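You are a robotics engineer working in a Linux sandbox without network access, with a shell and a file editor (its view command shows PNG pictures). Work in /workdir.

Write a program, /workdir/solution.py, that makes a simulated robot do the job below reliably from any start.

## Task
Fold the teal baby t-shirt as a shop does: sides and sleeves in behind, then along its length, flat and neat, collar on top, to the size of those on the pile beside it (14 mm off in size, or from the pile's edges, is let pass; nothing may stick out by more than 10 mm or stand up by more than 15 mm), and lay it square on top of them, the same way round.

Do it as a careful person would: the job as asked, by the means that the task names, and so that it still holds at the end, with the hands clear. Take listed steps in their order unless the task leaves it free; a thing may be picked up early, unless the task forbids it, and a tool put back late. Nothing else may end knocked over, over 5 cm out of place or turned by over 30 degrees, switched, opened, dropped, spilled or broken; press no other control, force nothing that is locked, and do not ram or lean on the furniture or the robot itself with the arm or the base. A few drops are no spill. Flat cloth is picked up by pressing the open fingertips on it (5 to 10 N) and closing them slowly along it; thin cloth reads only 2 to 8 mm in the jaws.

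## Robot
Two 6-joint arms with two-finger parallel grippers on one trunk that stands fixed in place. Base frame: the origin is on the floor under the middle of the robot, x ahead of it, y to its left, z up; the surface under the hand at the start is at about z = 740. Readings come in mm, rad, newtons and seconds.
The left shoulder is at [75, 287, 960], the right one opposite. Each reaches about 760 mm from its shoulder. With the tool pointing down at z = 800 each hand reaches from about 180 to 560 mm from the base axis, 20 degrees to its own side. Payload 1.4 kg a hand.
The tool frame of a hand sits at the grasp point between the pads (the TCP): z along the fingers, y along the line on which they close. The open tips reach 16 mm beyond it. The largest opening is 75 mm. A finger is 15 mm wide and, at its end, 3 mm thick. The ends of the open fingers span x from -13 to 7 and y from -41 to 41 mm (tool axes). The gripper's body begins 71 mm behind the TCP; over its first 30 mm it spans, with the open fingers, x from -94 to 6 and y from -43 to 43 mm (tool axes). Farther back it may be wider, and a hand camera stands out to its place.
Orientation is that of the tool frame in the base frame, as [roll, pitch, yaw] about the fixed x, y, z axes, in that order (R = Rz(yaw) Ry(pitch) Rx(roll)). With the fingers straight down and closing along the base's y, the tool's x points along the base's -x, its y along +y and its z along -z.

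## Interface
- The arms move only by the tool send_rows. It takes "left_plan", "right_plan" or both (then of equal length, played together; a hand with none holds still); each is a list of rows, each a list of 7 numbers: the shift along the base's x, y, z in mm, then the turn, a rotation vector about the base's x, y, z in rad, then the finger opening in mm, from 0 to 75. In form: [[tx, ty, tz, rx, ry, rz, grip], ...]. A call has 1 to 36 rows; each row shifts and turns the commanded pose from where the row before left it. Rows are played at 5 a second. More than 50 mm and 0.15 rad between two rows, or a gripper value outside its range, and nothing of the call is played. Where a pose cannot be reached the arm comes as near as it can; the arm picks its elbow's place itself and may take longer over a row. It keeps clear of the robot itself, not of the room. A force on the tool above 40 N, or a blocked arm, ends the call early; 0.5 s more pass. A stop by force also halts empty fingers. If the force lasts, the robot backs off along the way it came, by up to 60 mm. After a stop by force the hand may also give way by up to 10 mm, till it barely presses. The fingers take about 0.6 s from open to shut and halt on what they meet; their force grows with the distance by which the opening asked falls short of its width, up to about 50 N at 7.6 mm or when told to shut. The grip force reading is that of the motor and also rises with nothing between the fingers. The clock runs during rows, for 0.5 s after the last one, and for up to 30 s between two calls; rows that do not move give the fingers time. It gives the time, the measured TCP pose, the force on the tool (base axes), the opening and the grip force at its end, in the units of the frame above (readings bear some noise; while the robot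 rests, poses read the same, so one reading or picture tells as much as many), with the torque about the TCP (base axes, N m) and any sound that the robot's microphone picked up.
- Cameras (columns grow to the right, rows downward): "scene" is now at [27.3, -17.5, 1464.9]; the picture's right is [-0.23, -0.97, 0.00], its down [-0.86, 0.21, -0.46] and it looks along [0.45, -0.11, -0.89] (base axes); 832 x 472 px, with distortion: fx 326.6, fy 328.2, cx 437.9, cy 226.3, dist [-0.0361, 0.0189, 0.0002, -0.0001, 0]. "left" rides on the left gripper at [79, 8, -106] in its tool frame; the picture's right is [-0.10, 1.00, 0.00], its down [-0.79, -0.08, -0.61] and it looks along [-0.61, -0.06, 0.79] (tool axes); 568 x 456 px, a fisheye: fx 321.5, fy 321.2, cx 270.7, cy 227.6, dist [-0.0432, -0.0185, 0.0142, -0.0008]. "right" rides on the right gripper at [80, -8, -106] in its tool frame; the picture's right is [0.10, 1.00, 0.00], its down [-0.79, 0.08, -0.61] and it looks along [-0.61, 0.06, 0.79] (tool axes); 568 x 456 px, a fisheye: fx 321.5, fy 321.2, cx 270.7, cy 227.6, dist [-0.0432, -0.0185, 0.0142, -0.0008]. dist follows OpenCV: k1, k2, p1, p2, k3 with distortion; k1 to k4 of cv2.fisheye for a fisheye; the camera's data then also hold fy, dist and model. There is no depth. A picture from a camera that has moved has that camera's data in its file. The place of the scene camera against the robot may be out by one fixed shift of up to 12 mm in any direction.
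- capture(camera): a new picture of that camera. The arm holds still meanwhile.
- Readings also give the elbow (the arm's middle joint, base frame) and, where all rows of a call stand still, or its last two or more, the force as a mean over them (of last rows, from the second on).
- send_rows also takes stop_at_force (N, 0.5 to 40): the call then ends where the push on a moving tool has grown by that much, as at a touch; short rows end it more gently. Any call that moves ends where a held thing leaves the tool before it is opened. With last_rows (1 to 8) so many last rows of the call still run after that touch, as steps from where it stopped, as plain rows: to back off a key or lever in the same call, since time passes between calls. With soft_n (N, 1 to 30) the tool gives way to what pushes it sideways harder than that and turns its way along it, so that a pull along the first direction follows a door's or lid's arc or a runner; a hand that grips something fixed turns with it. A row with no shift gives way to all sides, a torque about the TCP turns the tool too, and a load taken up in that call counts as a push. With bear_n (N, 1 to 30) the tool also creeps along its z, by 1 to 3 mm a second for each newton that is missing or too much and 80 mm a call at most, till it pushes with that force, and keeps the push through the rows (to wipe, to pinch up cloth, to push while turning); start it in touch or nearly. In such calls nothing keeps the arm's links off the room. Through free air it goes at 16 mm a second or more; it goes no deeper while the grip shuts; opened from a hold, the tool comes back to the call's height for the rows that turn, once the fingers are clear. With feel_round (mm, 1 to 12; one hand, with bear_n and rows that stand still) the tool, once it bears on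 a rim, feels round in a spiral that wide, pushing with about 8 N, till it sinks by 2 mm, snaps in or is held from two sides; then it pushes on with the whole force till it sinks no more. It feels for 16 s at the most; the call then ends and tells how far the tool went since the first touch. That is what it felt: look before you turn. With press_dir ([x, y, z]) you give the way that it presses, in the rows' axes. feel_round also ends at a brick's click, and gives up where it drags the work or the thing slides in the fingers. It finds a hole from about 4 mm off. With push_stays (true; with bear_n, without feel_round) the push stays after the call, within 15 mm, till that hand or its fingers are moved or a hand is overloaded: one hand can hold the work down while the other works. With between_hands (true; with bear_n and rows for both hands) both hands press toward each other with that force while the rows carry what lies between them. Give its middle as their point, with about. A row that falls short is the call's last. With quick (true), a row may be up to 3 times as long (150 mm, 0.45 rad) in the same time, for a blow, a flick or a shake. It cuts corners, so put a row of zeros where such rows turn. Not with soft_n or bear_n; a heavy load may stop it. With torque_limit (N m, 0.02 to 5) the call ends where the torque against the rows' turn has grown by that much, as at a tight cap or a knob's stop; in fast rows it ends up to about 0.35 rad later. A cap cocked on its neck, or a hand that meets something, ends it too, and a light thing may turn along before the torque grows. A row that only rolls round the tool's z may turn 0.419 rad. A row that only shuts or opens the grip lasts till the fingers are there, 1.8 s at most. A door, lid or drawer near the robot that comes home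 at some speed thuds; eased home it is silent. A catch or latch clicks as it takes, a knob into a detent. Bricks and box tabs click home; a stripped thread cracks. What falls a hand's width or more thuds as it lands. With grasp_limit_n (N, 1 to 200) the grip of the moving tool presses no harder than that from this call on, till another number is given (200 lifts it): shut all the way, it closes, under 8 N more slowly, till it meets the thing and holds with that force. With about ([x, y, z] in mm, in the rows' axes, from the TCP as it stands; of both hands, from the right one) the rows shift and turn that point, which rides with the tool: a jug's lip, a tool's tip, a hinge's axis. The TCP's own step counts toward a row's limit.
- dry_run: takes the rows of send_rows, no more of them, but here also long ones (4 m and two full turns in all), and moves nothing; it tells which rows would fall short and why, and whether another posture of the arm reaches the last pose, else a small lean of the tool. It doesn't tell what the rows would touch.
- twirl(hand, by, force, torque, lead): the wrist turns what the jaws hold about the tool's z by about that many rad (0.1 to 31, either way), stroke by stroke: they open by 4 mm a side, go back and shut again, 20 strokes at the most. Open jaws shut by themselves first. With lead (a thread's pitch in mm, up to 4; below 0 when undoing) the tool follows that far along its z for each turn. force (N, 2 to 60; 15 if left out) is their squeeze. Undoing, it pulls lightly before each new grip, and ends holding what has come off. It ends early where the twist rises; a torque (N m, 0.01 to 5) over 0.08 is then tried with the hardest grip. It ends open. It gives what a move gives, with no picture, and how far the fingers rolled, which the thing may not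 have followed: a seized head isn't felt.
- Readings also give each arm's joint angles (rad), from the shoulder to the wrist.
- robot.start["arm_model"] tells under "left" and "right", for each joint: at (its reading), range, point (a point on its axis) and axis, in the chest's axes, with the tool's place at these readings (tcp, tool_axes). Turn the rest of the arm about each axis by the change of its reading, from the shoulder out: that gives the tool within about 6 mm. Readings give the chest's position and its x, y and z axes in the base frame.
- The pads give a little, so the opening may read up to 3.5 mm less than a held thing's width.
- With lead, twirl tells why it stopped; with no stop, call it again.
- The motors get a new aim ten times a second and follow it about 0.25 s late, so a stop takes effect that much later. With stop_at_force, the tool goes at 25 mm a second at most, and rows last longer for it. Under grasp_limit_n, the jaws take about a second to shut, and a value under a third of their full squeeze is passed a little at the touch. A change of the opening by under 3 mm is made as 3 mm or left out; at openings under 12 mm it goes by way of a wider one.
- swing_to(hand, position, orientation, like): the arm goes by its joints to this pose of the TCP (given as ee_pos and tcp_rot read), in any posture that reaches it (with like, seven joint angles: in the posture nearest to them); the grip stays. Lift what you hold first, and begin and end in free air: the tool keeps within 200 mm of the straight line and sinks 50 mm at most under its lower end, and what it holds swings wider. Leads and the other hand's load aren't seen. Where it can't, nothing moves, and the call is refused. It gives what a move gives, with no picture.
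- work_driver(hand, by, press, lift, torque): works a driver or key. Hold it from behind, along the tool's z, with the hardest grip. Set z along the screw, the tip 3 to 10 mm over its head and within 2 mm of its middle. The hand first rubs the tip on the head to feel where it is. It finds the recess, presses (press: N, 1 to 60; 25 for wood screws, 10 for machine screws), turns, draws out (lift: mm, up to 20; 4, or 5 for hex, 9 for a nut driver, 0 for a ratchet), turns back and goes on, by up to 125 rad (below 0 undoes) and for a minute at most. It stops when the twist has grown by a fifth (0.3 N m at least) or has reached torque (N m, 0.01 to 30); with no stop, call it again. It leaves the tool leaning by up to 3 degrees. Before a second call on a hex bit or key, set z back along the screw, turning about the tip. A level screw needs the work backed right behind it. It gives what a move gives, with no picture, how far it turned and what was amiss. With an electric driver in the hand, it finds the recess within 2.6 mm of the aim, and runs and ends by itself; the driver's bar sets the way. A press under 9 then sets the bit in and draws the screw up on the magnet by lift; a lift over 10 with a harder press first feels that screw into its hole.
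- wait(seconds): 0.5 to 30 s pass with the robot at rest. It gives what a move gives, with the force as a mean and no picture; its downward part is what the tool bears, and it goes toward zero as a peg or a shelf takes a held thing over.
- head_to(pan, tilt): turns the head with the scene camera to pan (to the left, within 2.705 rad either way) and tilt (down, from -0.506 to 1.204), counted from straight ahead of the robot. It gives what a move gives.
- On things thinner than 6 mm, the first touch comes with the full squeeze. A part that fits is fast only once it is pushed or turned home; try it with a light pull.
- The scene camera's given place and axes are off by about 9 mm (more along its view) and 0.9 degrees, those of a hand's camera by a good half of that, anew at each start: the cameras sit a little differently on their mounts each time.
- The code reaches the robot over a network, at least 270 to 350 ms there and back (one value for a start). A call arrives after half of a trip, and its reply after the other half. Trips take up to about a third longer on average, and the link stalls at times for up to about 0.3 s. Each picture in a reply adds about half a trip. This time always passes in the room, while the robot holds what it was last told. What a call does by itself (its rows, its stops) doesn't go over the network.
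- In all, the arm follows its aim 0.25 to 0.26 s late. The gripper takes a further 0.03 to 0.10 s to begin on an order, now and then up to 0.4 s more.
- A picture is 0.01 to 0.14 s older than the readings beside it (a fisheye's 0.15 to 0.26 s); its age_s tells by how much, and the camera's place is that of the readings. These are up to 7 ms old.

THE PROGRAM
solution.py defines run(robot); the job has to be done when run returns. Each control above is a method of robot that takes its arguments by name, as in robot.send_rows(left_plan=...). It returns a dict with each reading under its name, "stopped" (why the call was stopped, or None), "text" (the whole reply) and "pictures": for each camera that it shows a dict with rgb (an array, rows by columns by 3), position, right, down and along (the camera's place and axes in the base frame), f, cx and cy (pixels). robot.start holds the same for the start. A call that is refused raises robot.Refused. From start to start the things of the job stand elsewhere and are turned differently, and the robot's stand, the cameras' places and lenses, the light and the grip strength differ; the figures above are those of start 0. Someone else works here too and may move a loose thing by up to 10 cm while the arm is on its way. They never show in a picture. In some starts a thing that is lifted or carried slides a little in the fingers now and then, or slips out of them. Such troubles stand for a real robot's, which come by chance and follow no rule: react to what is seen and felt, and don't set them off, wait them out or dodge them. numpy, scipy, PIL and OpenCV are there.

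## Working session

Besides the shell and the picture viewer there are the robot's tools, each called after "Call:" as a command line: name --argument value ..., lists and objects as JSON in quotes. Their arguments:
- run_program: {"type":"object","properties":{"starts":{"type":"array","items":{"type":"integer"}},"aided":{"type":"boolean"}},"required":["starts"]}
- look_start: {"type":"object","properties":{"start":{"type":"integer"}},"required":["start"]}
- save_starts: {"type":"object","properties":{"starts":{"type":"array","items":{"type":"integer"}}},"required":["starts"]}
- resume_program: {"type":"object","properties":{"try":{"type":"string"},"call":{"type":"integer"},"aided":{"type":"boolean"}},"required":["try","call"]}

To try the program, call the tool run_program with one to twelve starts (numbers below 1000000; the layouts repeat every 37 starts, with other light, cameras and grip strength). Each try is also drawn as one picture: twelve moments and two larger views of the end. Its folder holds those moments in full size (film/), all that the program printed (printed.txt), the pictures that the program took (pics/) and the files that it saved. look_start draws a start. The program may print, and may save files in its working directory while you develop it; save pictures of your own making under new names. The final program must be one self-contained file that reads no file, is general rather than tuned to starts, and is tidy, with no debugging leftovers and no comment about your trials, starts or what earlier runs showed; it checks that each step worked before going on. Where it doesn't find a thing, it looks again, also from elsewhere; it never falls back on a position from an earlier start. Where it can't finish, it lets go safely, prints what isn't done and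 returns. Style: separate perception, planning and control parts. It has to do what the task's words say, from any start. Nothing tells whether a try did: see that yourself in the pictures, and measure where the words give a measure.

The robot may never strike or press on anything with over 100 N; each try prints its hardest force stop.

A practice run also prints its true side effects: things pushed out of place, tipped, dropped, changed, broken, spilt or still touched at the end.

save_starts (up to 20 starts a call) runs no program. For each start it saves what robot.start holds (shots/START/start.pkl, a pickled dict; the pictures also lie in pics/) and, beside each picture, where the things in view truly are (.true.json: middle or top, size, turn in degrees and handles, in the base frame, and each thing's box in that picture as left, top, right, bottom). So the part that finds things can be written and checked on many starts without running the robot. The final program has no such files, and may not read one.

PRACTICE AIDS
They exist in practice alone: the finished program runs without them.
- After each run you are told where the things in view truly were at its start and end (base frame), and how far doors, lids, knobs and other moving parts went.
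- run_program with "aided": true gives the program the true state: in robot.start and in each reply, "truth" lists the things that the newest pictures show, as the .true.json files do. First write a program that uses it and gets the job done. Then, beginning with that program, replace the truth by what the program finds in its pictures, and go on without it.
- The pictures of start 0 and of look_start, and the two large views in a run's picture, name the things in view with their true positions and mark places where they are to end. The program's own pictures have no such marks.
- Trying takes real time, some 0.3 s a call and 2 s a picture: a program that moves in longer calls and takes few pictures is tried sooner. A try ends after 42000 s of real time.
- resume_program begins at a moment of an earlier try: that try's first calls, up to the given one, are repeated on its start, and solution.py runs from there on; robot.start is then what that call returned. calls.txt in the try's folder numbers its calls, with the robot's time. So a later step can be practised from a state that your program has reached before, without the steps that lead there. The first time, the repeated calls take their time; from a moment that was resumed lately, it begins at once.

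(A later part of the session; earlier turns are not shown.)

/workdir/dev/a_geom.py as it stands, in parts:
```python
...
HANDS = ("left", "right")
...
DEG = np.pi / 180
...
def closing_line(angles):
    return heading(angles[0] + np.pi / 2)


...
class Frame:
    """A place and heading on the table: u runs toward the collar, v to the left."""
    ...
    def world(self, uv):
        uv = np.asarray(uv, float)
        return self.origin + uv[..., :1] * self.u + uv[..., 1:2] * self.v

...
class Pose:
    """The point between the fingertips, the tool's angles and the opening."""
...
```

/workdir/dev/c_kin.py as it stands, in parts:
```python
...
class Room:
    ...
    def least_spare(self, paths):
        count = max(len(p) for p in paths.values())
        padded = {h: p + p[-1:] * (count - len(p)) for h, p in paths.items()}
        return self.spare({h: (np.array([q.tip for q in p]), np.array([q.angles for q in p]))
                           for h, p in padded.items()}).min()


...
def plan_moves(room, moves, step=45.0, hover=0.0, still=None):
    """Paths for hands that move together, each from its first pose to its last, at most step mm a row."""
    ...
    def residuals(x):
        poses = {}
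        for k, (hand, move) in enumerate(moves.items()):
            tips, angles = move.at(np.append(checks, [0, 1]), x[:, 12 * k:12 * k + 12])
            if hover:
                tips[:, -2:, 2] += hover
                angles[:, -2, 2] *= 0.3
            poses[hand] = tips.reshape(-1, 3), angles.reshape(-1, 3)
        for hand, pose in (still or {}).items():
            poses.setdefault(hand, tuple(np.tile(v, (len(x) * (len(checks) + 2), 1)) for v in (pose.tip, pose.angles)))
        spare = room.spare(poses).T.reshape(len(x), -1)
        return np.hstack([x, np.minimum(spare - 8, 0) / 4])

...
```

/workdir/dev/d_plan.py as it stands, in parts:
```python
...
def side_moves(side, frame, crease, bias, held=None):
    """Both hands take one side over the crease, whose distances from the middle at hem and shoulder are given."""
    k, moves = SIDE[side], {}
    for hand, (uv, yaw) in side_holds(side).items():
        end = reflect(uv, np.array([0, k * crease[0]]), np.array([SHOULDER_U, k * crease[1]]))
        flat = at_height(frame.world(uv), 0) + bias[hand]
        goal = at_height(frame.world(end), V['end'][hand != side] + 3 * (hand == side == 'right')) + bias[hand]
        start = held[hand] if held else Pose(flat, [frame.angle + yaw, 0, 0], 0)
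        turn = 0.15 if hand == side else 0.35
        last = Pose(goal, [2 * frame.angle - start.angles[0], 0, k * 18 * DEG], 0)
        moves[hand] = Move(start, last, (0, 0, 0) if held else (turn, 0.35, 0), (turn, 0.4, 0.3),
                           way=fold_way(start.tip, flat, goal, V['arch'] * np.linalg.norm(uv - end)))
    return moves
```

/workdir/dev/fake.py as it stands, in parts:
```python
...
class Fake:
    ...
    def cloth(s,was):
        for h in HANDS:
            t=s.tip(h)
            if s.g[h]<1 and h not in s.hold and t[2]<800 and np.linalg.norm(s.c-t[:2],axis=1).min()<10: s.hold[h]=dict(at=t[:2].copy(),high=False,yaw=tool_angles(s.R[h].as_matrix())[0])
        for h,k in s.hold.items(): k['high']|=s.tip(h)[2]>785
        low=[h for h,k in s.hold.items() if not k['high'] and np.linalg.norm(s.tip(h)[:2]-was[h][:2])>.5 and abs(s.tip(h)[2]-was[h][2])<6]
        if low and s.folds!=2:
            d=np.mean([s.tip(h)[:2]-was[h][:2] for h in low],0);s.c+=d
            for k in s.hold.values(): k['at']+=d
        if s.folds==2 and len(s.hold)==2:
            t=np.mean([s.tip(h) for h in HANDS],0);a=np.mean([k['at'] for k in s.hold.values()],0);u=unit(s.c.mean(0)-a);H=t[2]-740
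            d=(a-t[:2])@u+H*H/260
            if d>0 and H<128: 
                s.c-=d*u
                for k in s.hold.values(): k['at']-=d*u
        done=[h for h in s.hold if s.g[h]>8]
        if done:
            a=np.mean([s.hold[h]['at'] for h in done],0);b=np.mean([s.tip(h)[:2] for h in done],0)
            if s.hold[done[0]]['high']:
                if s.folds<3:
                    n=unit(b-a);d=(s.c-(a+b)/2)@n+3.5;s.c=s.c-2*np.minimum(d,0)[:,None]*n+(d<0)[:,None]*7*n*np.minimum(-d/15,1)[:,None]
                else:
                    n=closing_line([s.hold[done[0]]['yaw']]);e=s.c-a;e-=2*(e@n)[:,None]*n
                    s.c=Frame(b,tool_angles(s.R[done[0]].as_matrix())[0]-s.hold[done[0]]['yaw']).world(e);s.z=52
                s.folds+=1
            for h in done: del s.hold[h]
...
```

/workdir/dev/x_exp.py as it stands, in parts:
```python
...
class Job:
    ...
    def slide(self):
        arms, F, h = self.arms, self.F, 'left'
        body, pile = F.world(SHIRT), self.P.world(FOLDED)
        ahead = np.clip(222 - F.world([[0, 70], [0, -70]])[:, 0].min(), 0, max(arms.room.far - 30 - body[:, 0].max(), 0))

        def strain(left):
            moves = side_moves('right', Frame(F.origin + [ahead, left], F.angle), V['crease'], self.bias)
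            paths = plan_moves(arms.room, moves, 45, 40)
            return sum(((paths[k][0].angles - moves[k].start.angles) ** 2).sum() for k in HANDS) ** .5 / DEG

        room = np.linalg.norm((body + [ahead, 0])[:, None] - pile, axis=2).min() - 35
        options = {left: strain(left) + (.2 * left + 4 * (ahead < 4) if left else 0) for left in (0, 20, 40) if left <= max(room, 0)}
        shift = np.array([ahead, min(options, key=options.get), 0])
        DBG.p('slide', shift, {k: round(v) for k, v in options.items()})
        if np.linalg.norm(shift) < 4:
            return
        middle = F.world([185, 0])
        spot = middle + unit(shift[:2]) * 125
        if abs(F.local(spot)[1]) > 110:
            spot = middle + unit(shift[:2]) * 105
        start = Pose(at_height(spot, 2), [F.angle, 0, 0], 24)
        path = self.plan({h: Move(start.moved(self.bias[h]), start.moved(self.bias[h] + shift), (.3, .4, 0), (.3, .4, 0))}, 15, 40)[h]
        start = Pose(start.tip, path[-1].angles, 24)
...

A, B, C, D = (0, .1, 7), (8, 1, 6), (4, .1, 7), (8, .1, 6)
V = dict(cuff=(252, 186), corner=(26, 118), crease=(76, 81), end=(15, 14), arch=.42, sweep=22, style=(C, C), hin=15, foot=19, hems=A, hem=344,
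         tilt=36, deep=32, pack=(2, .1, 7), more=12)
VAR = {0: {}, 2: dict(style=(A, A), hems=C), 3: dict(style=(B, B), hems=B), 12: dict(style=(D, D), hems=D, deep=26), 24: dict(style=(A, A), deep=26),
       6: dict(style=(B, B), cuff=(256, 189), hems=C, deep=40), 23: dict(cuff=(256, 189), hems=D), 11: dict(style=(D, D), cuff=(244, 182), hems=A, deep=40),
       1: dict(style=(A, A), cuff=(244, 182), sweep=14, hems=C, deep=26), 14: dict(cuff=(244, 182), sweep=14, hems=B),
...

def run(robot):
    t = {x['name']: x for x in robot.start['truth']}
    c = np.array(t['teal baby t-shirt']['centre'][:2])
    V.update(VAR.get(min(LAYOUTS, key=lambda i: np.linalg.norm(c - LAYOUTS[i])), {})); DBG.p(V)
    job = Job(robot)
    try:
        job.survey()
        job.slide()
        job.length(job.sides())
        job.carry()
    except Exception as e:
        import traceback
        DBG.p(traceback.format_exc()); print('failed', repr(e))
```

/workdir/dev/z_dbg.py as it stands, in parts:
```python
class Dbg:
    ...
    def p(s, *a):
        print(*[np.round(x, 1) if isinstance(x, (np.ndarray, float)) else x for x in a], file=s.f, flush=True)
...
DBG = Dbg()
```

```bash
cd /workdir/dev; sed -i 's/if low and s.folds!=2:/if False:/; s/s.tip(h)\[2\]>785/s.tip(h)[2]>770/' fake.py
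sed -i 's/(0, .1, 7), (8, 1, 6), (4, .1, 7), (8, .1, 6)/(0, .1, 9), (8, 1, 7), (4, .1, 9), (8, .1, 8)/; s/(252, 186)/(252, 184)/; s/(26, 118)/(26, 117)/; s/(256, 189)/(257, 187)/g; s/(244, 182)/(244, 180)/g' x_exp.py
./mk.sh a_geom.py b_see.py c_kin.py d_plan.py e_ctl.py z_dbg.py z_lay.py x_exp.py; (python3 fake.py 0 2 3 12 24 6 > /tmp/a.txt 2>&1 & python3 fake.py 23 11 1 14 30 9 > /tmp/b.txt 2>&1; wait); cat /tmp/a.txt /tmp/b.txt; for s in 0 12 6 11 14; do echo == $s; grep -h -E "route spare|^side|^slide|^held|^hem" /tmp/fk/$s/log.txt | sed 's/array//g; s/  */ /g' | cut -c1-150; done
```

```text
built
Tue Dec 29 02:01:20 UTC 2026
0 t 135 cpu 9 worst (-21, 'lReach', 33, 15) box [-99. -79.] [90. 90.]
2 t 148 cpu 9 worst (-3, 'lReach', 44, 15) box [-96. -79.] [90. 90.]
3 t 144 cpu 11 worst (-30, 'rReach', 18, 8) box [-101.  -99.] [100. 111.]
12 t 139 cpu 11 worst (-21, 'rReach', 8, 11) box [-99. -83.] [90. 86.]
24 t 137 cpu 9 worst (-4, 'rReach', 7, 13) box [-98. -77.] [89. 92.]
6 t 165 cpu 13 worst (-28, 'rFurn', 58, 8) box [ -98. -104.] [ 92. 113.]
23 t 137 cpu 10 worst (-9, 'rReach', 8, 12) box [-100.  -79.] [89. 91.]
11 t 143 cpu 11 worst (-35, 'rReach', 19, 11) box [-99. -79.] [90. 89.]
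1 t 145 cpu 11 worst (-10, 'rReach', 18, 11) box [-99. -81.] [90. 89.]
14 t 139 cpu 11 worst (0, 'AA', 33, 16) box [-100.  -78.] [99. 92.]
30 t 148 cpu 10 worst (-19, 'rReach', 20, 8) box [-99. -96.] [ 91. 111.]
9 t 150 cpu 11 worst (-22, 'rReach', 19, 10) box [-97. -77.] [91. 92.]
== 0
slide [0. 0. 0.] {0: 11}
side left spare 7.6 [([19., 4., 0.]), ([-24., 29., 6.]), ([24., 1., 0.]), ([-41., 8., 22.])]
 route spare 2 AA 10/11
held [3.5, 3.5]
side right spare 7.2 [([-25., 4., 0.]), ([22., 20., -5.]), ([-4., 8., 0.]), ([ 37., 6., -22.])]
 route spare -21 lReach 16/17
 route spare -5 lReach 0/16
held [3.5, 3.5]
hem spare 30.4 [([-91., 30., 0.]), ([89., 30., 0.])]
== 12
slide [0. 0. 0.] {0: 42, 20: 44, 40: 44}
side left spare 7.8 [([24., -1., 0.]), ([-19., 20., 4.]), ([29., 10., 0.]), ([-25., 9., 25.])]
 route spare -21 rReach 12/13
 route spare -7 rReach 0/15
held [3.5, 3.5]
side right spare 6.4 [([-11., 35., 0.]), ([28., 35., -8.]), ([-24., 24., 0.]), ([ 35., 18., -20.])]
 route spare -18 rFurn 15/16
 route spare -4 rFurn 0/17
held [3.5, 3.5]
hem spare 29.4 [([-85., 30., 0.]), ([95., 30., 0.])]
== 6
slide [ 0. 20. 0.] {0: 49, 20: 35, 40: 35}
side left spare 7.6 [([19., 3., 0.]), ([-23., 12., 7.]), ([48., 13., 0.]), ([-36., -3., 22.])]
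 route spare -13 rReach 13/14
 route spare -27 rBody 0/28
held [3.5, 3.5]
side right spare 5.6 [([ 0., 20., 0.]), ([24., 32., -4.]), ([-36., 4., 0.]), ([ 38., -6., -25.])]
 route spare -23 rFurn 14/15
 route spare -16 rFurn 0/20
held [3.5, 3.5]
hem spare 26.3 [([-93., 30., 0.]), ([87., 30., 0.])]
== 11
slide [45.3 40. 0. ] {0: 54, 20: 29, 40: 21}
side left spare 7.0 [([17., -1., 0.]), ([-25., 11., 2.]), ([ 2., -2., 0.]), ([-38., -5., 22.])]
 route spare -35 rReach 12/13
 route spare -21 rReach 0/15
held [3.5, 3.5]
side right spare 6.9 [([-13., -7., 0.]), ([19., 16., 6.]), ([-24., -4., 0.]), ([ 29., -5., -21.])]
 route spare -16 rFurn 15/16
 route spare -8 rFurn 0/16
held [3.5, 3.5]
hem spare 15.8 [([-93., 30., 0.]), ([87., 30., 0.])]
== 14
slide [0. 0. 0.] {0: 29, 20: 35, 40: 36}
side left spare 7.0 [([27., -4., 0.]), ([-15., 30., -2.]), ([30., -4., 0.]), ([-23., 7., 21.])]
held [3.5, 3.5]
side right spare 7.4 [([-11., 5., 0.]), ([ 35., 21., -21.]), ([-29., 27., 0.]), ([ 49., 15., -25.])]
 route spare 0 AA 17/18
held [3.5, 3.5]
hem spare 30.2 [([-83., 30., 0.]), ([97., 30., 0.])]
```

```bash
cd /workdir/dev; python3 - <<'E'
s=open('d_plan.py').read()
s=s.replace("""        start = held[hand] if held else Pose(flat, [frame.angle + yaw, 0, 0], 0)
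""","""        tilt, share, _ = V['style'][hand != side]
        beyond = np.append(k * closing_line([frame.angle + yaw]) * (16 + 10 * share), 0)
        start = held[hand] if held else Pose(flat + beyond, [frame.angle + yaw, 0, -k * tilt * DEG], 0)
""")
open('d_plan.py','w').write(s)
s=open('c_kin.py').read()
s=s.replace("                angles[:, -2, 2] *= 0.3\n","")
open('c_kin.py','w').write(s)
E
./mk.sh a_geom.py b_see.py c_kin.py d_plan.py e_ctl.py z_dbg.py z_lay.py x_exp.py; (python3 fake.py 0 2 3 12 24 6 > /tmp/a.txt 2>&1 & python3 fake.py 23 11 1 14 30 9 > /tmp/b.txt 2>&1; wait); cat /tmp/a.txt /tmp/b.txt; for s in 3 12 6 11 30; do echo == $s; grep -h -E "route spare|^side|^slide|^drift" /tmp/fk/$s/log.txt | sed 's/array//g; s/  */ /g' | cut -c1-150; done
```

```text
built
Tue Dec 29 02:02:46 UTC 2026
0 t 135 cpu 10 worst (2, 'lReach', 110, 26) box [-100.  -79.] [90. 92.]
2 t 147 cpu 11 worst (4, 'HH', 64, 7) box [-97. -78.] [90. 89.]
3 t 158 cpu 12 worst (-16, 'rBody', 30, 10) box [-101. -104.] [100. 120.]
12 t 142 cpu 13 worst (4, 'rBody', 12, 2) box [-99. -83.] [90. 87.]
24 t 137 cpu 11 worst (2, 'lReach', 112, 28) box [-98. -78.] [89. 92.]
6 t 145 cpu 13 worst (-15, 'lBody', 47, 10) box [-100. -112.] [ 91. 121.]
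23 t 139 cpu 10 worst (2, 'lReach', 115, 26) box [-100.  -79.] [90. 91.]
11 t 147 cpu 12 worst (-15, 'HH', 50, 0) box [-98. -80.] [90. 90.]
1 t 141 cpu 13 worst (-4, 'rReach', 18, 12) box [-101.  -76.] [89. 93.]
14 t 151 cpu 11 worst (3, 'lReach', 126, 28) box [-100.  -81.] [99. 89.]
30 t 167 cpu 12 worst (-2, 'lReach', 8, 2) box [-98. -97.] [ 91. 113.]
9 t 154 cpu 13 worst (-3, 'lBody', 50, 2) box [-97. -78.] [91. 92.]
== 3
slide [ 0. 40. 0.] {0: 59, 20: 24, 40: 24}
side left spare 7.4 [([19., -3., -8.]), ([-23., 11., 6.]), ([64., 15., -8.]), ([-38., -6., 25.])]
 route spare -16 rBody 0/26
drift [-1. -0.1] [349. 0.5] widths [[75.0, 88.0, 99.0, 109.0, 118.0], [134.0, 135.0, 134.0, 207.0, 135.0]]
side right spare 5.5 [([-19., 2., 8.]), ([24., 26., 1.]), ([-29., -6., 8.]), ([ 38., -7., -24.])]
drift [-1.1 -0.2] [348.9 -0.7] widths [[79.0, 90.0, 99.0, 109.0, 117.0], [82.0, 89.0, 95.0, 100.0, 105.0]]
 route spare -6 rBody 0/9
== 12
slide [0. 0. 0.] {0: 50, 20: 57, 40: 59}
side left spare 7.2 [([24., -5., -8.]), ([-19., 20., 1.]), ([39., 16., -8.]), ([-35., -13., 23.])]
drift [-0.5 -0.1] [349.5 0.6] widths [[80.0, 82.0, 84.0, 85.0, 87.0], [135.0, 134.0, 134.0, 207.0, 134.0]]
side right spare 6.5 [([-27., 43., 8.]), ([34., 32., 5.]), ([-34., 18., 8.]), ([48., -0., -4.])]
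 route spare 2 rTable 0/19
drift [-0.5 -1.3] [349.5 -0.7] widths [[81.0, 83.0, 85.0, 86.0, 88.0], [75.0, 77.0, 79.0, 80.0, 83.0]]
== 6
slide [0. 0. 0.] {0: 58, 20: 63, 40: 66}
side left spare 7.3 [([19., -1., -8.]), ([-23., 14., 2.]), ([61., 13., -8.]), ([-35., -2., 20.])]
 route spare -14 rBody 0/23
drift [-1. -0.3] [349. 0.5] widths [[76.0, 87.0, 99.0, 108.0, 115.0], [134.0, 134.0, 134.0, 205.0, 136.0]]
side right spare 5.8 [([-29., 43., 8.]), ([26., 25., 3.]), ([-63., 13., 8.]), ([ 39., -26., -15.])]
 route spare -14 lBody 0/29
drift [-0.8 -0.2] [349.2 -0.9] widths [[79.0, 89.0, 100.0, 108.0, 114.0], [72.0, 85.0, 96.0, 107.0, 117.0]]
== 11
slide [45.3 20. 0. ] {0: 65, 20: 53, 40: 66}
side left spare 7.3 [([16., 3., -8.]), ([-25., 14., 1.]), ([56., 4., -8.]), ([-41., -5., 22.])]
drift [-0.9 0.6] [349.1 1.5] widths [[78.0, 81.0, 83.0, 85.0, 87.0], [134.0, 134.0, 135.0, 206.0, 135.0]]
side right spare 1.2 [([-57., 19., 8.]), ([-0., 13., 3.]), ([18., -4., 8.]), ([-43., 9., -8.])]
 route spare -14 HH 16/17
 route spare 2 HH 0/19
drift [-0.2 -0.8] [349.8 -0.1] widths [[79.0, 81.0, 83.0, 85.0, 87.0], [78.0, 78.0, 80.0, 81.0, 82.0]]
== 30
slide [ 0. 40. 0.] {0: 40, 20: 43, 40: 38}
 route spare -2 lReach 3/4
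side left spare 7.2 [([15., 11., -8.]), ([-33., 24., 2.]), ([31., 40., -8.]), ([-46., -7., 14.])]
drift [-1. -0.3] [349. 0.9] widths [[84.0, 92.0, 98.0, 105.0, 110.0], [134.0, 134.0, 134.0, 207.0, 134.0]]
side right spare 7.2 [([-17., 17., 8.]), ([19., 47., 3.]), ([-27., 15., 8.]), ([ 22., 11., -21.])]
drift [-0.7 -0.6] [349.3 -1.1] widths [[86.0, 93.0, 99.0, 105.0, 110.0], [81.0, 87.0, 91.0, 95.0, 100.0]]
 route spare 1 lReach 8/9
```

```bash
cd /workdir/dev; python3 - <<'E'
s=open('x_exp.py').read()
i=s.index('A, B, C, D =');j=s.index('def run(robot)')
s=s[:i]+'''A, B, C, D = (0, .1, 9), (0, 1, 7), (4, .1, 9), (7, 1, 7)
V = dict(cuff=(252, 184), corner=(26, 117), crease=(76, 81), end=(15, 14), arch=.42, sweep=22, style=(A, A), hin=15, foot=19, hems=A, hem=344,
         tilt=36, deep=32, pack=(2, .1, 7), more=12)
VAR = {0: dict(style=(D, A)), 2: dict(style=(D, B), hems=C), 3: dict(style=(C, A), hems=D), 12: dict(hems=D, deep=26), 24: dict(style=(B, A), deep=26),
       6: dict(cuff=(257, 187), hems=C, deep=40), 23: dict(style=(C, A), cuff=(257, 187), hems=B), 11: dict(cuff=(244, 180), deep=40),
       1: dict(style=(B, B), cuff=(244, 180), sweep=14, hems=C, deep=26), 14: dict(style=(D, A), cuff=(244, 180), sweep=14, hems=D),
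       30: dict(style=(C, A), cuff=(244, 180)), 9: dict(cuff=(257, 187), sweep=30, hems=C, tilt=25)}


'''+s[j:]
open('x_exp.py','w').write(s)
E
./mk.sh a_geom.py b_see.py c_kin.py d_plan.py e_ctl.py z_dbg.py z_lay.py x_exp.py; (python3 fake.py 0 2 3 12 24 6 > /tmp/a.txt 2>&1 & python3 fake.py 23 11 1 14 30 9 > /tmp/b.txt 2>&1; wait); cat /tmp/a.txt /tmp/b.txt; for s in 0 2 3 12 24 6 23 11 1 14 30 9; do echo == $s; grep -h -E "route spare -|^side|^slide" /tmp/fk/$s/log.txt | sed 's/array//g; s/[.,()]//g; s/  */ /g' | cut -c1-150; done
```

```text
built
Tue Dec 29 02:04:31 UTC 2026
0 t 135 cpu 8 worst (2, 'lReach', 110, 26) box [-100.  -89.] [89. 99.]
2 t 148 cpu 8 worst (3, 'HH', 64, 1) box [-97. -93.] [ 90. 109.]
3 t 147 cpu 9 worst (-4, 'rBody', 82, 8) box [-101.  -80.] [99. 91.]
12 t 149 cpu 10 worst (6, 'rFurn', 92, 23) box [-100.  -82.] [100.  88.]
24 t 148 cpu 10 worst (2, 'lReach', 123, 28) box [-98. -86.] [ 89. 103.]
6 t 151 cpu 9 worst (-1, 'rFurn', 2, 4) box [-98. -80.] [90. 90.]
23 t 135 cpu 8 worst (2, 'lReach', 111, 26) box [-101.  -81.] [100.  89.]
11 t 143 cpu 11 worst (1, 'rFurn', 43, 14) box [-99. -80.] [89. 88.]
1 t 154 cpu 10 worst (-16, 'rBody', 28, 10) box [-102. -104.] [ 89. 117.]
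14 t 145 cpu 8 worst (2, 'lReach', 120, 28) box [-101.  -89.] [100. 100.]
30 t 146 cpu 7 worst (-2, 'lReach', 8, 2) box [-98. -77.] [90. 93.]
9 t 147 cpu 8 worst (4, 'HH', 38, 8) box [-97. -79.] [90. 89.]
== 0
slide [0 0 0] {0: 13}
side left spare 75 [[19 -4 -7] [-25 29 5] [24 3 0] [-39 6 24]]
side right spare 68 [[-13 -3 7] [24 20 -5] [-32 12 0] [ 40 -13 -25]]
== 2
slide [465 40 0 ] {0: 43 20: 50 40: 39}
side left spare 67 [[22 -5 -7] [-21 17 -1] [28 -5 0] [-35 -3 19]]
side right spare 73 [[-18 -10 7] [26 18 -9] [12 -5 0] [ 44 -7 -25]]
== 3
slide [ 0 20 0] {0: 16 20: 15 40: 17}
side left spare 73 [[18 2 -4] [-26 13 3] [49 9 0] [-38 -2 20]]
side right spare 69 [[-19 4 4] [22 22 -0] [-30 -3 0] [ 36 -7 -24]]
 route spare -3 rBody 0/8
== 12
slide [ 0 20 0] {0: 55 20: 47 40: 48}
side left spare 71 [[24 -5 0] [-18 17 -0] [35 17 0] [-32 -10 23]]
side right spare 63 [[-10 32 0] [28 37 -5] [-24 23 0] [ 32 8 -23]]
== 24
slide [ 0 20 0] {0: 30 20: 29 40: 29}
side left spare 71 [[18 8 0] [-28 15 6] [50 37 0] [-37 -1 29]]
side right spare 62 [[-23 15 0] [19 47 8] [-31 14 0] [ 22 10 -22]]
== 6
slide [ 0 40 0] {0: 52 20: 60 40: 35}
side left spare 73 [[20 4 0] [-22 10 7] [57 20 0] [-30 -7 27]]
side right spare 32 [[-3 16 0] [22 33 6] [-32 1 0] [ 36 -4 -22]]
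== 23
slide [0 0 0] {0: 33 20: 36 40: 36}
side left spare 75 [[14 19 -4] [-36 32 9] [25 29 0] [-47 -9 16]]
side right spare 71 [[-19 28 4] [17 47 3] [-29 17 0] [ 26 10 -22]]
== 11
slide [453 40 0 ] {0: 62 20: 55 40: 34}
side left spare 71 [[17 -0 0] [-26 12 5] [-11 -4 0] [-54 5 11]]
side right spare 44 [[-3 -6 0] [21 17 1] [-16 -6 0] [ 33 -5 -22]]
== 1
slide [303 40 0 ] {0: 61 20: 63 40: 36}
side left spare 73 [[21 -7 0] [-21 4 8] [65 18 0] [-30 -5 22]]
 route spare -15 rBody 0/25
side right spare 26 [[ 2 10 0] [26 27 0] [-32 -3 0] [ 39 -8 -25]]
== 14
slide [0 0 0] {0: 30 20: 32 40: 33}
side left spare 73 [[27 2 -7] [-17 31 1] [31 3 0] [-28 5 26]]
side right spare 77 [[-12 12 7] [30 16 -6] [-28 25 0] [ 46 -11 -28]]
== 30
slide [ 0 40 0] {0: 33 20: 35 40: 32}
 route spare -2 lReach 3/4
side left spare 77 [[12 14 -4] [-29 24 7] [20 38 0] [-45 -17 30]]
side right spare 72 [[-24 12 4] [17 45 7] [-26 17 0] [ 30 8 -23]]
== 9
slide [495 20 0 ] {0: 46 20: 34}
side left spare 61 [[24 -6 0] [-18 14 3] [ 7 -6 0] [-31 -4 21]]
side right spare 57 [[-10 -1 0] [31 24 -6] [ 8 -2 0] [ 45 -5 -23]]
```

```bash
cd /workdir/dev; python3 - <<'E'
s=open('x_exp.py').read()
i=s.index("        ahead = np.clip(222");j=s.index("        if np.linalg.norm(shift) < 4:")
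s=s[:i]+'''        most = max(arms.room.far - 30 - body[:, 0].max(), 0)
        least = np.clip(222 - F.world([[0, 70], [0, -70]])[:, 0].min(), 0, most)

        def strain(shift):
            total = 0
            for side in HANDS:
                moves = side_moves(side, Frame(F.origin + shift, F.angle), V['crease'], self.bias)
                paths = plan_moves(arms.room, moves, 45, 40)
                total += sum((((paths[k][0].angles - moves[k].start.angles) * [1, .7, 1] / DEG) ** 2).sum() for k in HANDS)
                total += (3 * min(arms.room.least_spare(paths) - 6, 0)) ** 2
            return total ** .5 + .08 * np.linalg.norm(shift) + 8 * (np.linalg.norm(shift) >= 4)

        shifts = [(ahead, left) for ahead in {least, min(least + 35, most)} for left in (0, 25)
                  if not left or np.linalg.norm((body + [ahead, left])[:, None] - pile, axis=2).min() > 35]
        options = {shift: strain(np.array(shift)) for shift in shifts}
        shift = np.append(min(options, key=options.get), 0)
        DBG.p('slide', shift, {'%d/%d' % k: round(v) for k, v in options.items()})
'''+s[j:]
open('x_exp.py','w').write(s)
E
./mk.sh a_geom.py b_see.py c_kin.py d_plan.py e_ctl.py z_dbg.py z_lay.py x_exp.py; (python3 fake.py 0 2 3 12 24 6 > /tmp/a.txt 2>&1 & python3 fake.py 23 11 1 14 30 9 > /tmp/b.txt 2>&1; wait); cat /tmp/a.txt /tmp/b.txt | cut -c1-60; for s in 2 3 12 24 6 11 1 9; do echo == $s; grep -h -E "route spare -|^side|^slide" /tmp/fk/$s/log.txt | sed 's/array//g; s/\.,//g; s/[,()]//g; s/\.\]/]/g; s/  */ /g' | cut -c1-150; done
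```

```text
built
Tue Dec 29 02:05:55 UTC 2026
0 t 135 cpu 7 worst (2, 'lReach', 110, 26) box [-100.  -89.]
2 t 159 cpu 8 worst (-3, 'lReach', 56, 8) box [-97. -96.] [ 
3 t 147 cpu 7 worst (5, 'HH', 44, 12) box [-101.  -82.] [99.
12 t 147 cpu 8 worst (3, 'HH', 42, 11) box [-101.  -79.] [10
24 t 136 cpu 10 worst (2, 'lReach', 110, 29) box [-99. -84.]
6 t 150 cpu 11 worst (-1, 'rFurn', 2, 4) box [-98. -78.] [91
23 t 135 cpu 9 worst (2, 'lReach', 111, 26) box [-101.  -81.
11 t 146 cpu 9 worst (4, 'lBody', 45, 16) box [-98. -80.] [9
1 t 153 cpu 9 worst (-6, 'lBody', 55, 9) box [-102. -105.] [
14 t 145 cpu 11 worst (2, 'lReach', 120, 28) box [-101.  -89
30 t 136 cpu 12 worst (2, 'lReach', 133, 7) box [-100.  -81.
9 t 148 cpu 8 worst (2, 'rBody', 29, 0) box [-97. -80.] [90.
== 2
slide [62.6 25. 0. ] {'62/0': 50 '62/25': 40 '46/0': 54 '46/25': 54}
side left spare 7.4 [[22 -6 -7] [-22 21 -3] [27 -2 0] [-34 -2 21]]
side right spare 7.0 [[-18 -4 7] [28 16 1] [24 0 0] [ 38 -3 -23]]
== 3
slide [35. 25. 0] {'0/0': 26 '0/25': 51 '35/0': 44 '35/25': 25}
side left spare 7.7 [[22 2 -4] [-27 19 -3] [27 15 0] [-41 -11 17]]
side right spare 6.9 [[-15 10 4] [22 29 -0] [-28 2 0] [ 34 7 -20]]
== 12
slide [ 0. 25. 0] {'0/0': 46 '0/25': 42 '6/0': 42 '6/25': 43}
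side left spare 7.0 [[25 -5 0] [-19 16 0] [35 18 0] [-31 -12 24]]
side right spare 6.6 [[-14 30 0] [28 39 -1] [-35 24 0] [ 30 12 -23]]
== 24
slide [0. 0. 0] {'0/0': 38 '0/25': 49 '35/0': 50 '35/25': 53}
side left spare 7.0 [[19 8 0] [-28 18 2] [37 43 0] [-40 -19 29]]
side right spare 6.8 [[-21 24 0] [19 46 -2] [-27 18 0] [ 20 10 -22]]
== 6
slide [35. 25. 0] {'0/0': 49 '0/25': 61 '35/0': 46 '35/25': 43}
side left spare 6.7 [[20 0 0] [-17 16 -10] [36 21 0] [-29 3 25]]
side right spare 6.6 [[-19 30 0] [23 39 -8] [-32 18 0] [ 26 8 -23]]
== 11
slide [60.3 0. 0. ] {'60/0': 59 '60/25': 66 '45/0': 72 '45/25': 62}
side left spare 7.7 [[17 3 0] [-28 21 7] [22 2 0] [-47 -5 26]]
side right spare 6.8 [[-14 42 0] [32 25 -5] [-60 19 0] [ 41 -13 -6]]
== 1
slide [65.3 0. 0. ] {'65/0': 59 '65/25': 60 '30/0': 78 '30/25': 89}
side left spare 7.5 [[25 -1 0] [-26 15 3] [40 12 0] [-32 -16 25]]
 route spare -4 rBody 0/16
side right spare 7.0 [[-21 42 0] [31 26 -0] [-42 16 0] [ 32 4 -16]]
== 9
slide [60.6 25. 0. ] {'49/0': 58 '49/25': 42 '60/0': 53 '60/25': 33}
side left spare 6.8 [[ 28 -12 0] [-18 15 2] [48 4 0] [-29 -3 22]]
side right spare 7.4 [[-12 9 0] [29 24 5] [-28 4 0] [ 40 -1 -21]]
```

Call:
run_program --starts '[0,2,3,12,24,6,23,11,1,14,30,9]' --aided true

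```text
start 0: the program ran to its end; ended at 26 s after 15 calls; force stops 0; side effects: baby tee is still touched; picture: runs/012_start0/film.png
truly, at the start (base frame, mm): teal baby t-shirt middle [453.0, -36.0, 742.0], its own corners (two of the hem, then the upper outer ends) [[268.0, -168.0, 742.0], [273.0, 101.0, 745.0], [544.0, 171.0, 743.0], [537.0, -247.0, 743.0]], the middle of its top edge [613.0, -39.0, 742.0], 100% lying open; larder left door middle [398.0, -525.0, 998.0], turned to 0.0 degrees (shut 0.0, open 98.0); folded yellow baby t-shirt middle [490.0, 307.0, 770.0], turned -97.0 degrees; folded white baby t-shirt middle [487.0, 304.0, 750.0], turned -100.0 degrees
truly, at the end (base frame, mm): teal baby t-shirt middle [449.0, -25.0, 742.0], its own corners (two of the hem, then the upper outer ends) [[269.0, -161.0, 742.0], [282.0, 96.0, 752.0], [544.0, 168.0, 742.0], [540.0, -233.0, 742.0]], the middle of its top edge [609.0, -22.0, 742.0], 100% lying open; folded yellow baby t-shirt middle [490.0, 307.0, 770.0], turned -97.0 degrees; folded white baby t-shirt middle [487.0, 304.0, 750.0], turned -100.0 degrees
truly, parts that move: larder left door turns from 0 (shut) to 98 (open) degrees: 0 at the start, 0 to 0 on the way, 0 at the end
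solution.py:219: RuntimeWarning: Mean of empty slice.
  wanted, pivot = np.repeat([3.0, -3.0], len(points)), probes.mean(0)
  ret = um.true_divide(
solution.py:233: RuntimeWarning: Mean of empty slice.
  costs = np.minimum(misfit(tries, 0) ** 2, 64).mean(1) + 0.1 * ((tries / doubt) ** 2).sum(1)
solution.py:238: RuntimeWarning: Mean of empty slice.
  return Fit(frame, float((abs(misfit(x, 1)) < 4).mean()), 1 + x[3])
  ret = ret.dtype.type(ret / rcount)
failed ValueError('cannot convert float NaN to integer')

start 2: the program ran to its end; ended at 35 s after 12 calls; force stops 0; side effects: pressed on kitchen walls with the arm or base; picture: runs/012_start2/film.png
truly, at the start (base frame, mm): teal baby t-shirt middle [362.0, -51.0, 742.0], its own corners (two of the hem, then the upper outer ends) [[184.0, -192.0, 742.0], [175.0, 77.0, 745.0], [442.0, 161.0, 743.0], [456.0, -257.0, 743.0]], the middle of its top edge [522.0, -45.0, 742.0], 100% lying open; folded yellow baby t-shirt middle [388.0, 292.0, 770.0], turned -68.0 degrees; folded white baby t-shirt middle [383.0, 299.0, 750.0], turned -71.0 degrees; larder left door middle [298.0, -525.0, 998.0], turned to 0.0 degrees (shut 0.0, open 98.0)
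truly, at the end (base frame, mm): teal baby t-shirt middle [442.0, -59.0, 742.0], its own corners (two of the hem, then the upper outer ends) [[264.0, -198.0, 742.0], [257.0, 69.0, 744.0], [522.0, 151.0, 742.0], [533.0, -265.0, 741.0]], the middle of its top edge [603.0, -55.0, 742.0], 100% lying open; folded yellow baby t-shirt middle [388.0, 292.0, 770.0], turned -68.0 degrees; folded white baby t-shirt middle [383.0, 299.0, 750.0], turned -71.0 degrees
truly, parts that move: larder left door turns from 0 (shut) to 98 (open) degrees: 0 at the start, 0 to 0 on the way, 0 at the end
failed Trouble('stopped')

start 3: the program ran to its end; ended at 66 s after 35 calls; force stops 0; side effects: baby tee is still touched; picture: runs/012_start3/film.png
truly, at the start (base frame, mm): teal baby t-shirt middle [417.0, 7.0, 742.0], its own corners (two of the hem, then the upper outer ends) [[229.0, -121.0, 742.0], [240.0, 148.0, 745.0], [512.0, 212.0, 743.0], [496.0, -206.0, 743.0]], the middle of its top edge [577.0, 0.0, 742.0], 100% lying open; folded yellow baby t-shirt middle [378.0, 339.0, 770.0], turned -94.0 degrees; folded white baby t-shirt middle [374.0, 338.0, 750.0], turned -96.0 degrees; larder left door middle [348.0, -475.0, 998.0], turned to 0.0 degrees (shut 0.0, open 98.0)
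truly, at the end (base frame, mm): teal baby t-shirt middle [408.0, -21.0, 746.0], its own corners (two of the hem, then the upper outer ends) [[246.0, -85.0, 749.0], [239.0, 24.0, 755.0], [494.0, -50.0, 762.0], [498.0, -162.0, 770.0]], the middle of its top edge [569.0, -4.0, 742.0], 72% lying open; larder left door middle [348.0, -475.0, 998.0], turned to 0.0 degrees (shut 0.0, open 98.0); folded yellow baby t-shirt middle [378.0, 339.0, 770.0], turned -94.0 degrees; folded white baby t-shirt middle [374.0, 338.0, 750.0], turned -96.0 degrees
truly, parts that move: larder left door turns from 0 (shut) to 98 (open) degrees: 0 at the start, 0 to 0 on the way, 0 at the end
failed Trouble('stopped')

start 12: the program ran to its end; ended at 170 s after 87 calls; force stops 0; side effects: none; picture: runs/012_start12/film.png
truly, at the start (base frame, mm): teal baby t-shirt middle [466.0, 46.0, 742.0], its own corners (two of the hem, then the upper outer ends) [[294.0, -102.0, 742.0], [274.0, 167.0, 745.0], [537.0, 261.0, 743.0], [569.0, -156.0, 743.0]], the middle of its top edge [626.0, 58.0, 742.0], 100% lying open; folded yellow baby t-shirt middle [349.0, 367.0, 770.0], turned -68.0 degrees; folded white baby t-shirt middle [345.0, 374.0, 750.0], turned -70.0 degrees; larder left door middle [348.0, -425.0, 998.0], turned to 0.0 degrees (shut 0.0, open 98.0)
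truly, at the end (base frame, mm): teal baby t-shirt middle [359.0, 373.0, 799.0], its own corners (two of the hem, then the upper outer ends) [[406.0, 435.0, 782.0], [397.0, 303.0, 786.0], [432.0, 402.0, 780.0], [411.0, 367.0, 786.0]], the middle of its top edge [431.0, 383.0, 790.0], 24% lying open; folded yellow baby t-shirt middle [349.0, 367.0, 770.0], turned -68.0 degrees; folded white baby t-shirt middle [345.0, 374.0, 750.0], turned -70.0 degrees; larder left door middle [348.0, -425.0, 998.0], turned to 0.0 degrees (shut 0.0, open 98.0)
truly, parts that move: larder left door turns from 0 (shut) to 98 (open) degrees: 0 at the start, 0 to 0 on the way, 0 at the end

start 24: the program ran to its end; ended at 13 s after 6 calls; force stops 0; side effects: none; picture: runs/012_start24/film.png
truly, at the start (base frame, mm): teal baby t-shirt middle [488.0, 102.0, 742.0], its own corners (two of the hem, then the upper outer ends) [[295.0, -18.0, 742.0], [317.0, 250.0, 745.0], [592.0, 303.0, 743.0], [559.0, -114.0, 743.0]], the middle of its top edge [648.0, 89.0, 742.0], 100% lying open; larder left door middle [448.0, -375.0, 998.0], turned to 0.0 degrees (shut 0.0, open 98.0); folded yellow baby t-shirt middle [457.0, 469.0, 770.0], turned -84.0 degrees; folded white baby t-shirt middle [455.0, 475.0, 750.0], turned -86.0 degrees
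truly, at the end (base frame, mm): teal baby t-shirt middle [488.0, 102.0, 742.0], its own corners (two of the hem, then the upper outer ends) [[295.0, -18.0, 742.0], [317.0, 250.0, 745.0], [592.0, 303.0, 743.0], [559.0, -114.0, 743.0]], the middle of its top edge [648.0, 89.0, 742.0], 100% lying open; folded yellow baby t-shirt middle [457.0, 469.0, 770.0], turned -84.0 degrees; folded white baby t-shirt middle [455.0, 475.0, 750.0], turned -86.0 degrees
truly, parts that move: larder left door turns from 0 (shut) to 98 (open) degrees: 0 at the start, 0 to 0 on the way, 0 at the end
failed Trouble('stopped')

start 6: the program ran to its end; ended at 27 s after 11 calls; force stops 0; side effects: none; picture: runs/012_start6/film.png
truly, at the start (base frame, mm): teal baby t-shirt middle [424.0, 41.0, 742.0], its own corners (two of the hem, then the upper outer ends) [[240.0, -92.0, 742.0], [243.0, 178.0, 745.0], [514.0, 249.0, 743.0], [509.0, -169.0, 743.0]], the middle of its top edge [584.0, 39.0, 742.0], 100% lying open; folded yellow baby t-shirt middle [418.0, 396.0, 770.0], turned -58.0 degrees; folded white baby t-shirt middle [412.0, 398.0, 750.0], turned -60.0 degrees; larder left door middle [348.0, -425.0, 998.0], turned to 0.0 degrees (shut 0.0, open 98.0)
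truly, at the end (base frame, mm): teal baby t-shirt middle [461.0, 62.0, 742.0], its own corners (two of the hem, then the upper outer ends) [[278.0, -71.0, 742.0], [280.0, 196.0, 743.0], [548.0, 269.0, 742.0], [546.0, -148.0, 742.0]], the middle of its top edge [622.0, 61.0, 742.0], 100% lying open; folded yellow baby t-shirt middle [418.0, 396.0, 770.0], turned -58.0 degrees; folded white baby t-shirt middle [412.0, 398.0, 750.0], turned -60.0 degrees
truly, parts that move: larder left door turns from 0 (shut) to 98 (open) degrees: 0 at the start, 0 to 0 on the way, 0 at the end
failed Trouble('stopped')

start 23: the program ran to its end; ended at 180 s after 95 calls; force stops 0; side effects: none; picture: runs/012_start23/film.png
truly, at the start (base frame, mm): teal baby t-shirt middle [533.0, 48.0, 742.0], its own corners (two of the hem, then the upper outer ends) [[340.0, -72.0, 742.0], [362.0, 197.0, 745.0], [637.0, 249.0, 743.0], [603.0, -168.0, 743.0]], the middle of its top edge [693.0, 35.0, 742.0], 100% lying open; folded yellow baby t-shirt middle [439.0, 404.0, 770.0], turned -100.0 degrees; folded white baby t-shirt middle [436.0, 400.0, 750.0], turned -102.0 degrees; larder left door middle [448.0, -425.0, 998.0], turned to 0.0 degrees (shut 0.0, open 98.0)
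truly, at the end (base frame, mm): teal baby t-shirt middle [443.0, 406.0, 793.0], its own corners (two of the hem, then the upper outer ends) [[467.0, 483.0, 783.0], [483.0, 360.0, 782.0], [537.0, 399.0, 776.0], [487.0, 368.0, 785.0]], the middle of its top edge [540.0, 387.0, 781.0], 33% lying open; folded yellow baby t-shirt middle [439.0, 404.0, 770.0], turned -100.0 degrees; folded white baby t-shirt middle [436.0, 400.0, 750.0], turned -102.0 degrees; larder left door middle [448.0, -425.0, 998.0], turned to 0.0 degrees (shut 0.0, open 98.0)
truly, parts that move: larder left door turns from 0 (shut) to 98 (open) degrees: 0 at the start, 0 to 0 on the way, 0 at the end

start 11: the program ran to its end; ended at 198 s after 99 calls; force stops 0; side effects: none; picture: runs/012_start11/film.png
truly, at the start (base frame, mm): teal baby t-shirt middle [364.0, -22.0, 742.0], its own corners (two of the hem, then the upper outer ends) [[175.0, -148.0, 742.0], [188.0, 121.0, 745.0], [461.0, 182.0, 743.0], [441.0, -235.0, 743.0]], the middle of its top edge [524.0, -30.0, 742.0], 100% lying open; folded yellow baby t-shirt middle [304.0, 364.0, 770.0], turned -104.0 degrees; folded white baby t-shirt middle [301.0, 360.0, 750.0], turned -107.0 degrees; larder left door middle [298.0, -475.0, 998.0], turned to 0.0 degrees (shut 0.0, open 98.0)
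truly, at the end (base frame, mm): teal baby t-shirt middle [327.0, 348.0, 790.0], its own corners (two of the hem, then the upper outer ends) [[368.0, 410.0, 788.0], [366.0, 277.0, 752.0], [410.0, 260.0, 741.0], [350.0, 313.0, 788.0]], the middle of its top edge [398.0, 340.0, 766.0], 31% lying open; folded yellow baby t-shirt middle [304.0, 364.0, 770.0], turned -104.0 degrees; folded white baby t-shirt middle [301.0, 360.0, 750.0], turned -107.0 degrees; larder left door middle [298.0, -475.0, 998.0], turned to 0.0 degrees (shut 0.0, open 98.0)
truly, parts that move: larder left door turns from 0 (shut) to 98 (open) degrees: 0 at the start, 0 to 0 on the way, 0 at the end

start 1: the program ran to its end; ended at 45 s after 21 calls; force stops 0; side effects: baby tee is still touched; picture: runs/012_start1/film.png
truly, at the start (base frame, mm): teal baby t-shirt middle [377.0, 37.0, 742.0], its own corners (two of the hem, then the upper outer ends) [[196.0, -100.0, 742.0], [193.0, 169.0, 745.0], [462.0, 247.0, 743.0], [467.0, -171.0, 743.0]], the middle of its top edge [537.0, 39.0, 742.0], 100% lying open; folded yellow baby t-shirt middle [379.0, 389.0, 770.0], turned -116.0 degrees; folded white baby t-shirt middle [377.0, 391.0, 750.0], turned -118.0 degrees; larder left door middle [348.0, -425.0, 998.0], turned to 0.0 degrees (shut 0.0, open 98.0)
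truly, at the end (base frame, mm): teal baby t-shirt middle [437.0, 41.0, 747.0], its own corners (two of the hem, then the upper outer ends) [[257.0, -90.0, 742.0], [273.0, 134.0, 763.0], [517.0, 188.0, 807.0], [529.0, -161.0, 743.0]], the middle of its top edge [597.0, 50.0, 742.0], 96% lying open; folded yellow baby t-shirt middle [379.0, 389.0, 770.0], turned -116.0 degrees; folded white baby t-shirt middle [377.0, 391.0, 750.0], turned -118.0 degrees
truly, parts that move: larder left door turns from 0 (shut) to 98 (open) degrees: 0 at the start, 0 to 0 on the way, 0 at the end
failed Trouble('stopped')

start 14: the program ran to its end; ended at 167 s after 87 calls; force stops 0; side effects: none; picture: runs/012_start14/film.png
truly, at the start (base frame, mm): teal baby t-shirt middle [460.0, -58.0, 742.0], its own corners (two of the hem, then the upper outer ends) [[295.0, -214.0, 742.0], [263.0, 54.0, 745.0], [521.0, 160.0, 743.0], [572.0, -255.0, 743.0]], the middle of its top edge [619.0, -38.0, 742.0], 100% lying open; folded yellow baby t-shirt middle [468.0, 322.0, 770.0], turned -79.0 degrees; folded white baby t-shirt middle [465.0, 330.0, 750.0], turned -81.0 degrees; larder left door middle [398.0, -525.0, 998.0], turned to 0.0 degrees (shut 0.0, open 98.0)
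truly, at the end (base frame, mm): teal baby t-shirt middle [478.0, 322.0, 801.0], its own corners (two of the hem, then the upper outer ends) [[512.0, 361.0, 782.0], [544.0, 264.0, 782.0], [508.0, 354.0, 807.0], [522.0, 295.0, 796.0]], the middle of its top edge [554.0, 319.0, 782.0], 24% lying open; folded yellow baby t-shirt middle [468.0, 322.0, 770.0], turned -79.0 degrees; folded white baby t-shirt middle [465.0, 330.0, 750.0], turned -81.0 degrees; larder left door middle [398.0, -525.0, 998.0], turned to 0.0 degrees (shut 0.0, open 98.0)
truly, parts that move: larder left door turns from 0 (shut) to 98 (open) degrees: 0 at the start, 0 to 0 on the way, 0 at the end

start 30: the program ran to its end; ended at 14 s after 6 calls; force stops 0; side effects: none; picture: runs/012_start30/film.png
truly, at the start (base frame, mm): teal baby t-shirt middle [522.0, 39.0, 742.0], its own corners (two of the hem, then the upper outer ends) [[330.0, -82.0, 742.0], [350.0, 186.0, 745.0], [624.0, 241.0, 743.0], [594.0, -176.0, 743.0]], the middle of its top edge [682.0, 27.0, 742.0], 100% lying open; folded yellow baby t-shirt middle [549.0, 410.0, 770.0], turned -95.0 degrees; larder left door middle [448.0, -425.0, 998.0], turned to 0.0 degrees (shut 0.0, open 98.0); folded white baby t-shirt middle [546.0, 409.0, 750.0], turned -98.0 degrees
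truly, at the end (base frame, mm): teal baby t-shirt middle [522.0, 39.0, 742.0], its own corners (two of the hem, then the upper outer ends) [[330.0, -82.0, 742.0], [350.0, 186.0, 745.0], [624.0, 241.0, 743.0], [594.0, -176.0, 743.0]], the middle of its top edge [682.0, 27.0, 742.0], 100% lying open; folded yellow baby t-shirt middle [549.0, 410.0, 770.0], turned -95.0 degrees; folded white baby t-shirt middle [546.0, 409.0, 750.0], turned -98.0 degrees
truly, parts that move: larder left door turns from 0 (shut) to 98 (open) degrees: 0 at the start, 0 to 0 on the way, 0 at the end
failed Trouble('stopped')

start 9: the program ran to its end; ended at 44 s after 21 calls; force stops 0; side effects: baby tee is still touched; picture: runs/012_start9/film.png
truly, at the start (base frame, mm): teal baby t-shirt middle [362.0, 3.0, 742.0], its own corners (two of the hem, then the upper outer ends) [[191.0, -146.0, 742.0], [169.0, 122.0, 745.0], [432.0, 219.0, 743.0], [466.0, -198.0, 743.0]], the middle of its top edge [522.0, 17.0, 742.0], 100% lying open; folded yellow baby t-shirt middle [413.0, 352.0, 770.0], turned -62.0 degrees; folded white baby t-shirt middle [407.0, 356.0, 750.0], turned -64.0 degrees; larder left door middle [298.0, -475.0, 998.0], turned to -0.0 degrees (shut 0.0, open 98.0)
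truly, at the end (base frame, mm): teal baby t-shirt middle [427.0, 24.0, 747.0], its own corners (two of the hem, then the upper outer ends) [[256.0, -121.0, 742.0], [260.0, 102.0, 775.0], [511.0, 154.0, 814.0], [531.0, -172.0, 743.0]], the middle of its top edge [586.0, 43.0, 742.0], 96% lying open; folded yellow baby t-shirt middle [413.0, 352.0, 770.0], turned -62.0 degrees; folded white baby t-shirt middle [407.0, 356.0, 750.0], turned -64.0 degrees
truly, parts that move: larder left door turns from 0 (shut) to 98 (open) degrees: -0 at the start, -0 to -0 on the way, -0 at the end
failed Trouble('stopped')
```

```bash
cd /workdir; for s in 2 3 24 6 1 30 9; do echo == $s; grep -v -E '^\s+(File|~|\^|self\.|must|raise|job\.)|Traceback|run_path|^$|offset' runs/012_start$s/log.txt | tail -n 4 | cut -c1-330; done
```

```text
== 2
slid [81.  -6.3] -0.4 81.1
side left spare 7.0 [array([10., -3., -7.]), array([-14.,  20., -25.]), array([27.,  0.,  0.]), array([-23.,   3.,  19.])]
 t34.6 w279 n14 |l tip [466 149 813] err [-35.7 14.8 47.4] r[ 2 10 -1] F [-2 0 -1] op 26.1 |r tip [271 58 788] err [-1.5 -3.6 23.6] r[ 0 -0 -1] F [ 2 5 -1] op 29.0 stopped in row 13 (left hand): the arm was blocked (forearm on something outside); the commanded pose is now the measured one
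      ['the left forearm leant on something, up to 539 N', 'hardest press of base, trunk or arm so far: 538 N', 'stops so far: 1', 'stopped in row 13 (left hand): the arm was blocked (forearm on something outside); the commanded pose is now the measured one']
== 3
   TRUE pinched {'centre': [408, -22, 744], 'top_z': 762, 'own_corners': [[239, -99, 743], [239, 24, 755], [494, -50, 762], [492, -194, 741]], 'lies_open': 0.77, 'neck': [569, -4, 742]}
pinched [-2.  1.] [347.8 -11.6] 100
 t65.9 w803 n16 |r tip [ 472 -156 776] err [ -8 -177  17.7] r[ 7 15 -15] F [-6 -2 1] op 2.7 |l tip [249 -87 753] err [ -2.8 -63.5 -4.9] r[ 19  3 -73] F [ 0 -0 -1] op 1.6 
      ['right hand out of reach, approached as far as the arm can: row 3 (row 3: the arm would meet the other arm; short by 5.0 mm and 0.017 rad)']
== 24
slide [0. 0. 0.] {'0/0': 37, '0/25': 53, '35/0': 49, '35/25': 51}
side left spare 7.2 [array([17.,  7.,  0.]), array([-27.,  18.,  -3.]), array([48., 36.,  0.]), array([-44., -20.,  19.])]
 t13.1 w40 n17 |l tip [562 290 787] err [ 0.4 -0.1 22.8] r[-0 -0 -0] F [-11 -1  1] op 23.0 |r tip [317 225 795] err [ -2.9 -17.1 30.7] r[-1 1 -2] F [-4 -8 1] op 40.0 
      ['right hand out of reach, approached as far as the arm can: row 14 (row 14: the arm would meet the other arm; short by 19.0 mm and 0.035 rad)']
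== 6
slid [35.7 19.8] 0.3 96.2
side left spare 7.5 [array([21., -1.,  0.]), array([-22.,  19.,   3.]), array([33., 17.,  0.]), array([-34.,   2.,  25.])]
 t27.0 w236 n15 |l tip [518 264 793] err [-6.2 6 28.5] r[ 0 -0 0] F [ 6 -0 0] op 25.0 |r tip [290 190 787] err [ 0.6 1.4 22.7] r[ 0 0 -0] F [ -4 -12 -0] op 34.0 
      ['left hand out of reach, approached as far as the arm can: row 12 (row 12: the arm would meet the other arm; short by 11.0 mm and 0.0 rad)']
== 1
pinched [-12.8   9.8] [337.2  11. ] 98
   route spare 2 rBody 0/15
 t44.5 w531 n16 |l tip [492 172 797] err [ -5.8 152.1 42.1] r[-0 9 23] F [-3 1 -2] op 1.8 |r tip [280 133 760] err [-0.2 65.6 5.1] r[-9 -2 53] F [ 3 5 -1] op 1.9 
      ['left hand out of reach, approached as far as the arm can: row 5 (row 5: the arm would meet the other arm; short by 8.0 mm and 0.035 rad)']
== 30
slide [0. 0. 0.] {'0/0': 31, '0/25': 40, '35/0': 49, '35/25': 48}
side left spare 7.8 [array([13., 13., -4.]), array([-33.,  28.,   5.]), array([29., 26.,  0.]), array([-54., -19.,  15.])]
 t13.7 w49 n16 |l tip [585 228 786] err [-2.2 0 21.3] r[ 1 0 -1] F [-8 2 0] op 26.0 |r tip [344 151 804] err [-15 -34.8 39.7] r[-1 2 -3] F [ 2 5 -1] op 35.0 stopped in row 14 (right hand): the arm was blocked; the commanded pose is now the measured one
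      ['the right forearm leant on something, up to 11 N', 'stops so far: 1', 'stopped in row 14 (right hand): the arm was blocked; the commanded pose is now the measured one', 'right hand out of reach, approached as far as the arm can: row 13 (row 13: the arm would meet the other arm; short by 24.0 mm and 0.035 rad)']
== 9
   TRUE pile [413.0, 352.0, 770.0] -62.0
pinched [-6.1 -1.6] [343.8   4.6] 98
 t44.2 w552 n17 |l tip [489 148 815] err [-15.2 146.9 57.5] r[-7 19 29] F [ 2 -1 -1] op 1.5 |r tip [269 105 774] err [-5.6 56.4 14.9] r[-14  2 53] F [ 5 7 -2] op 1.9 
      ['left hand out of reach, approached as far as the arm can: row 6 (row 6: the arm would meet the other arm; short by 9.0 mm and 0.035 rad)']
```

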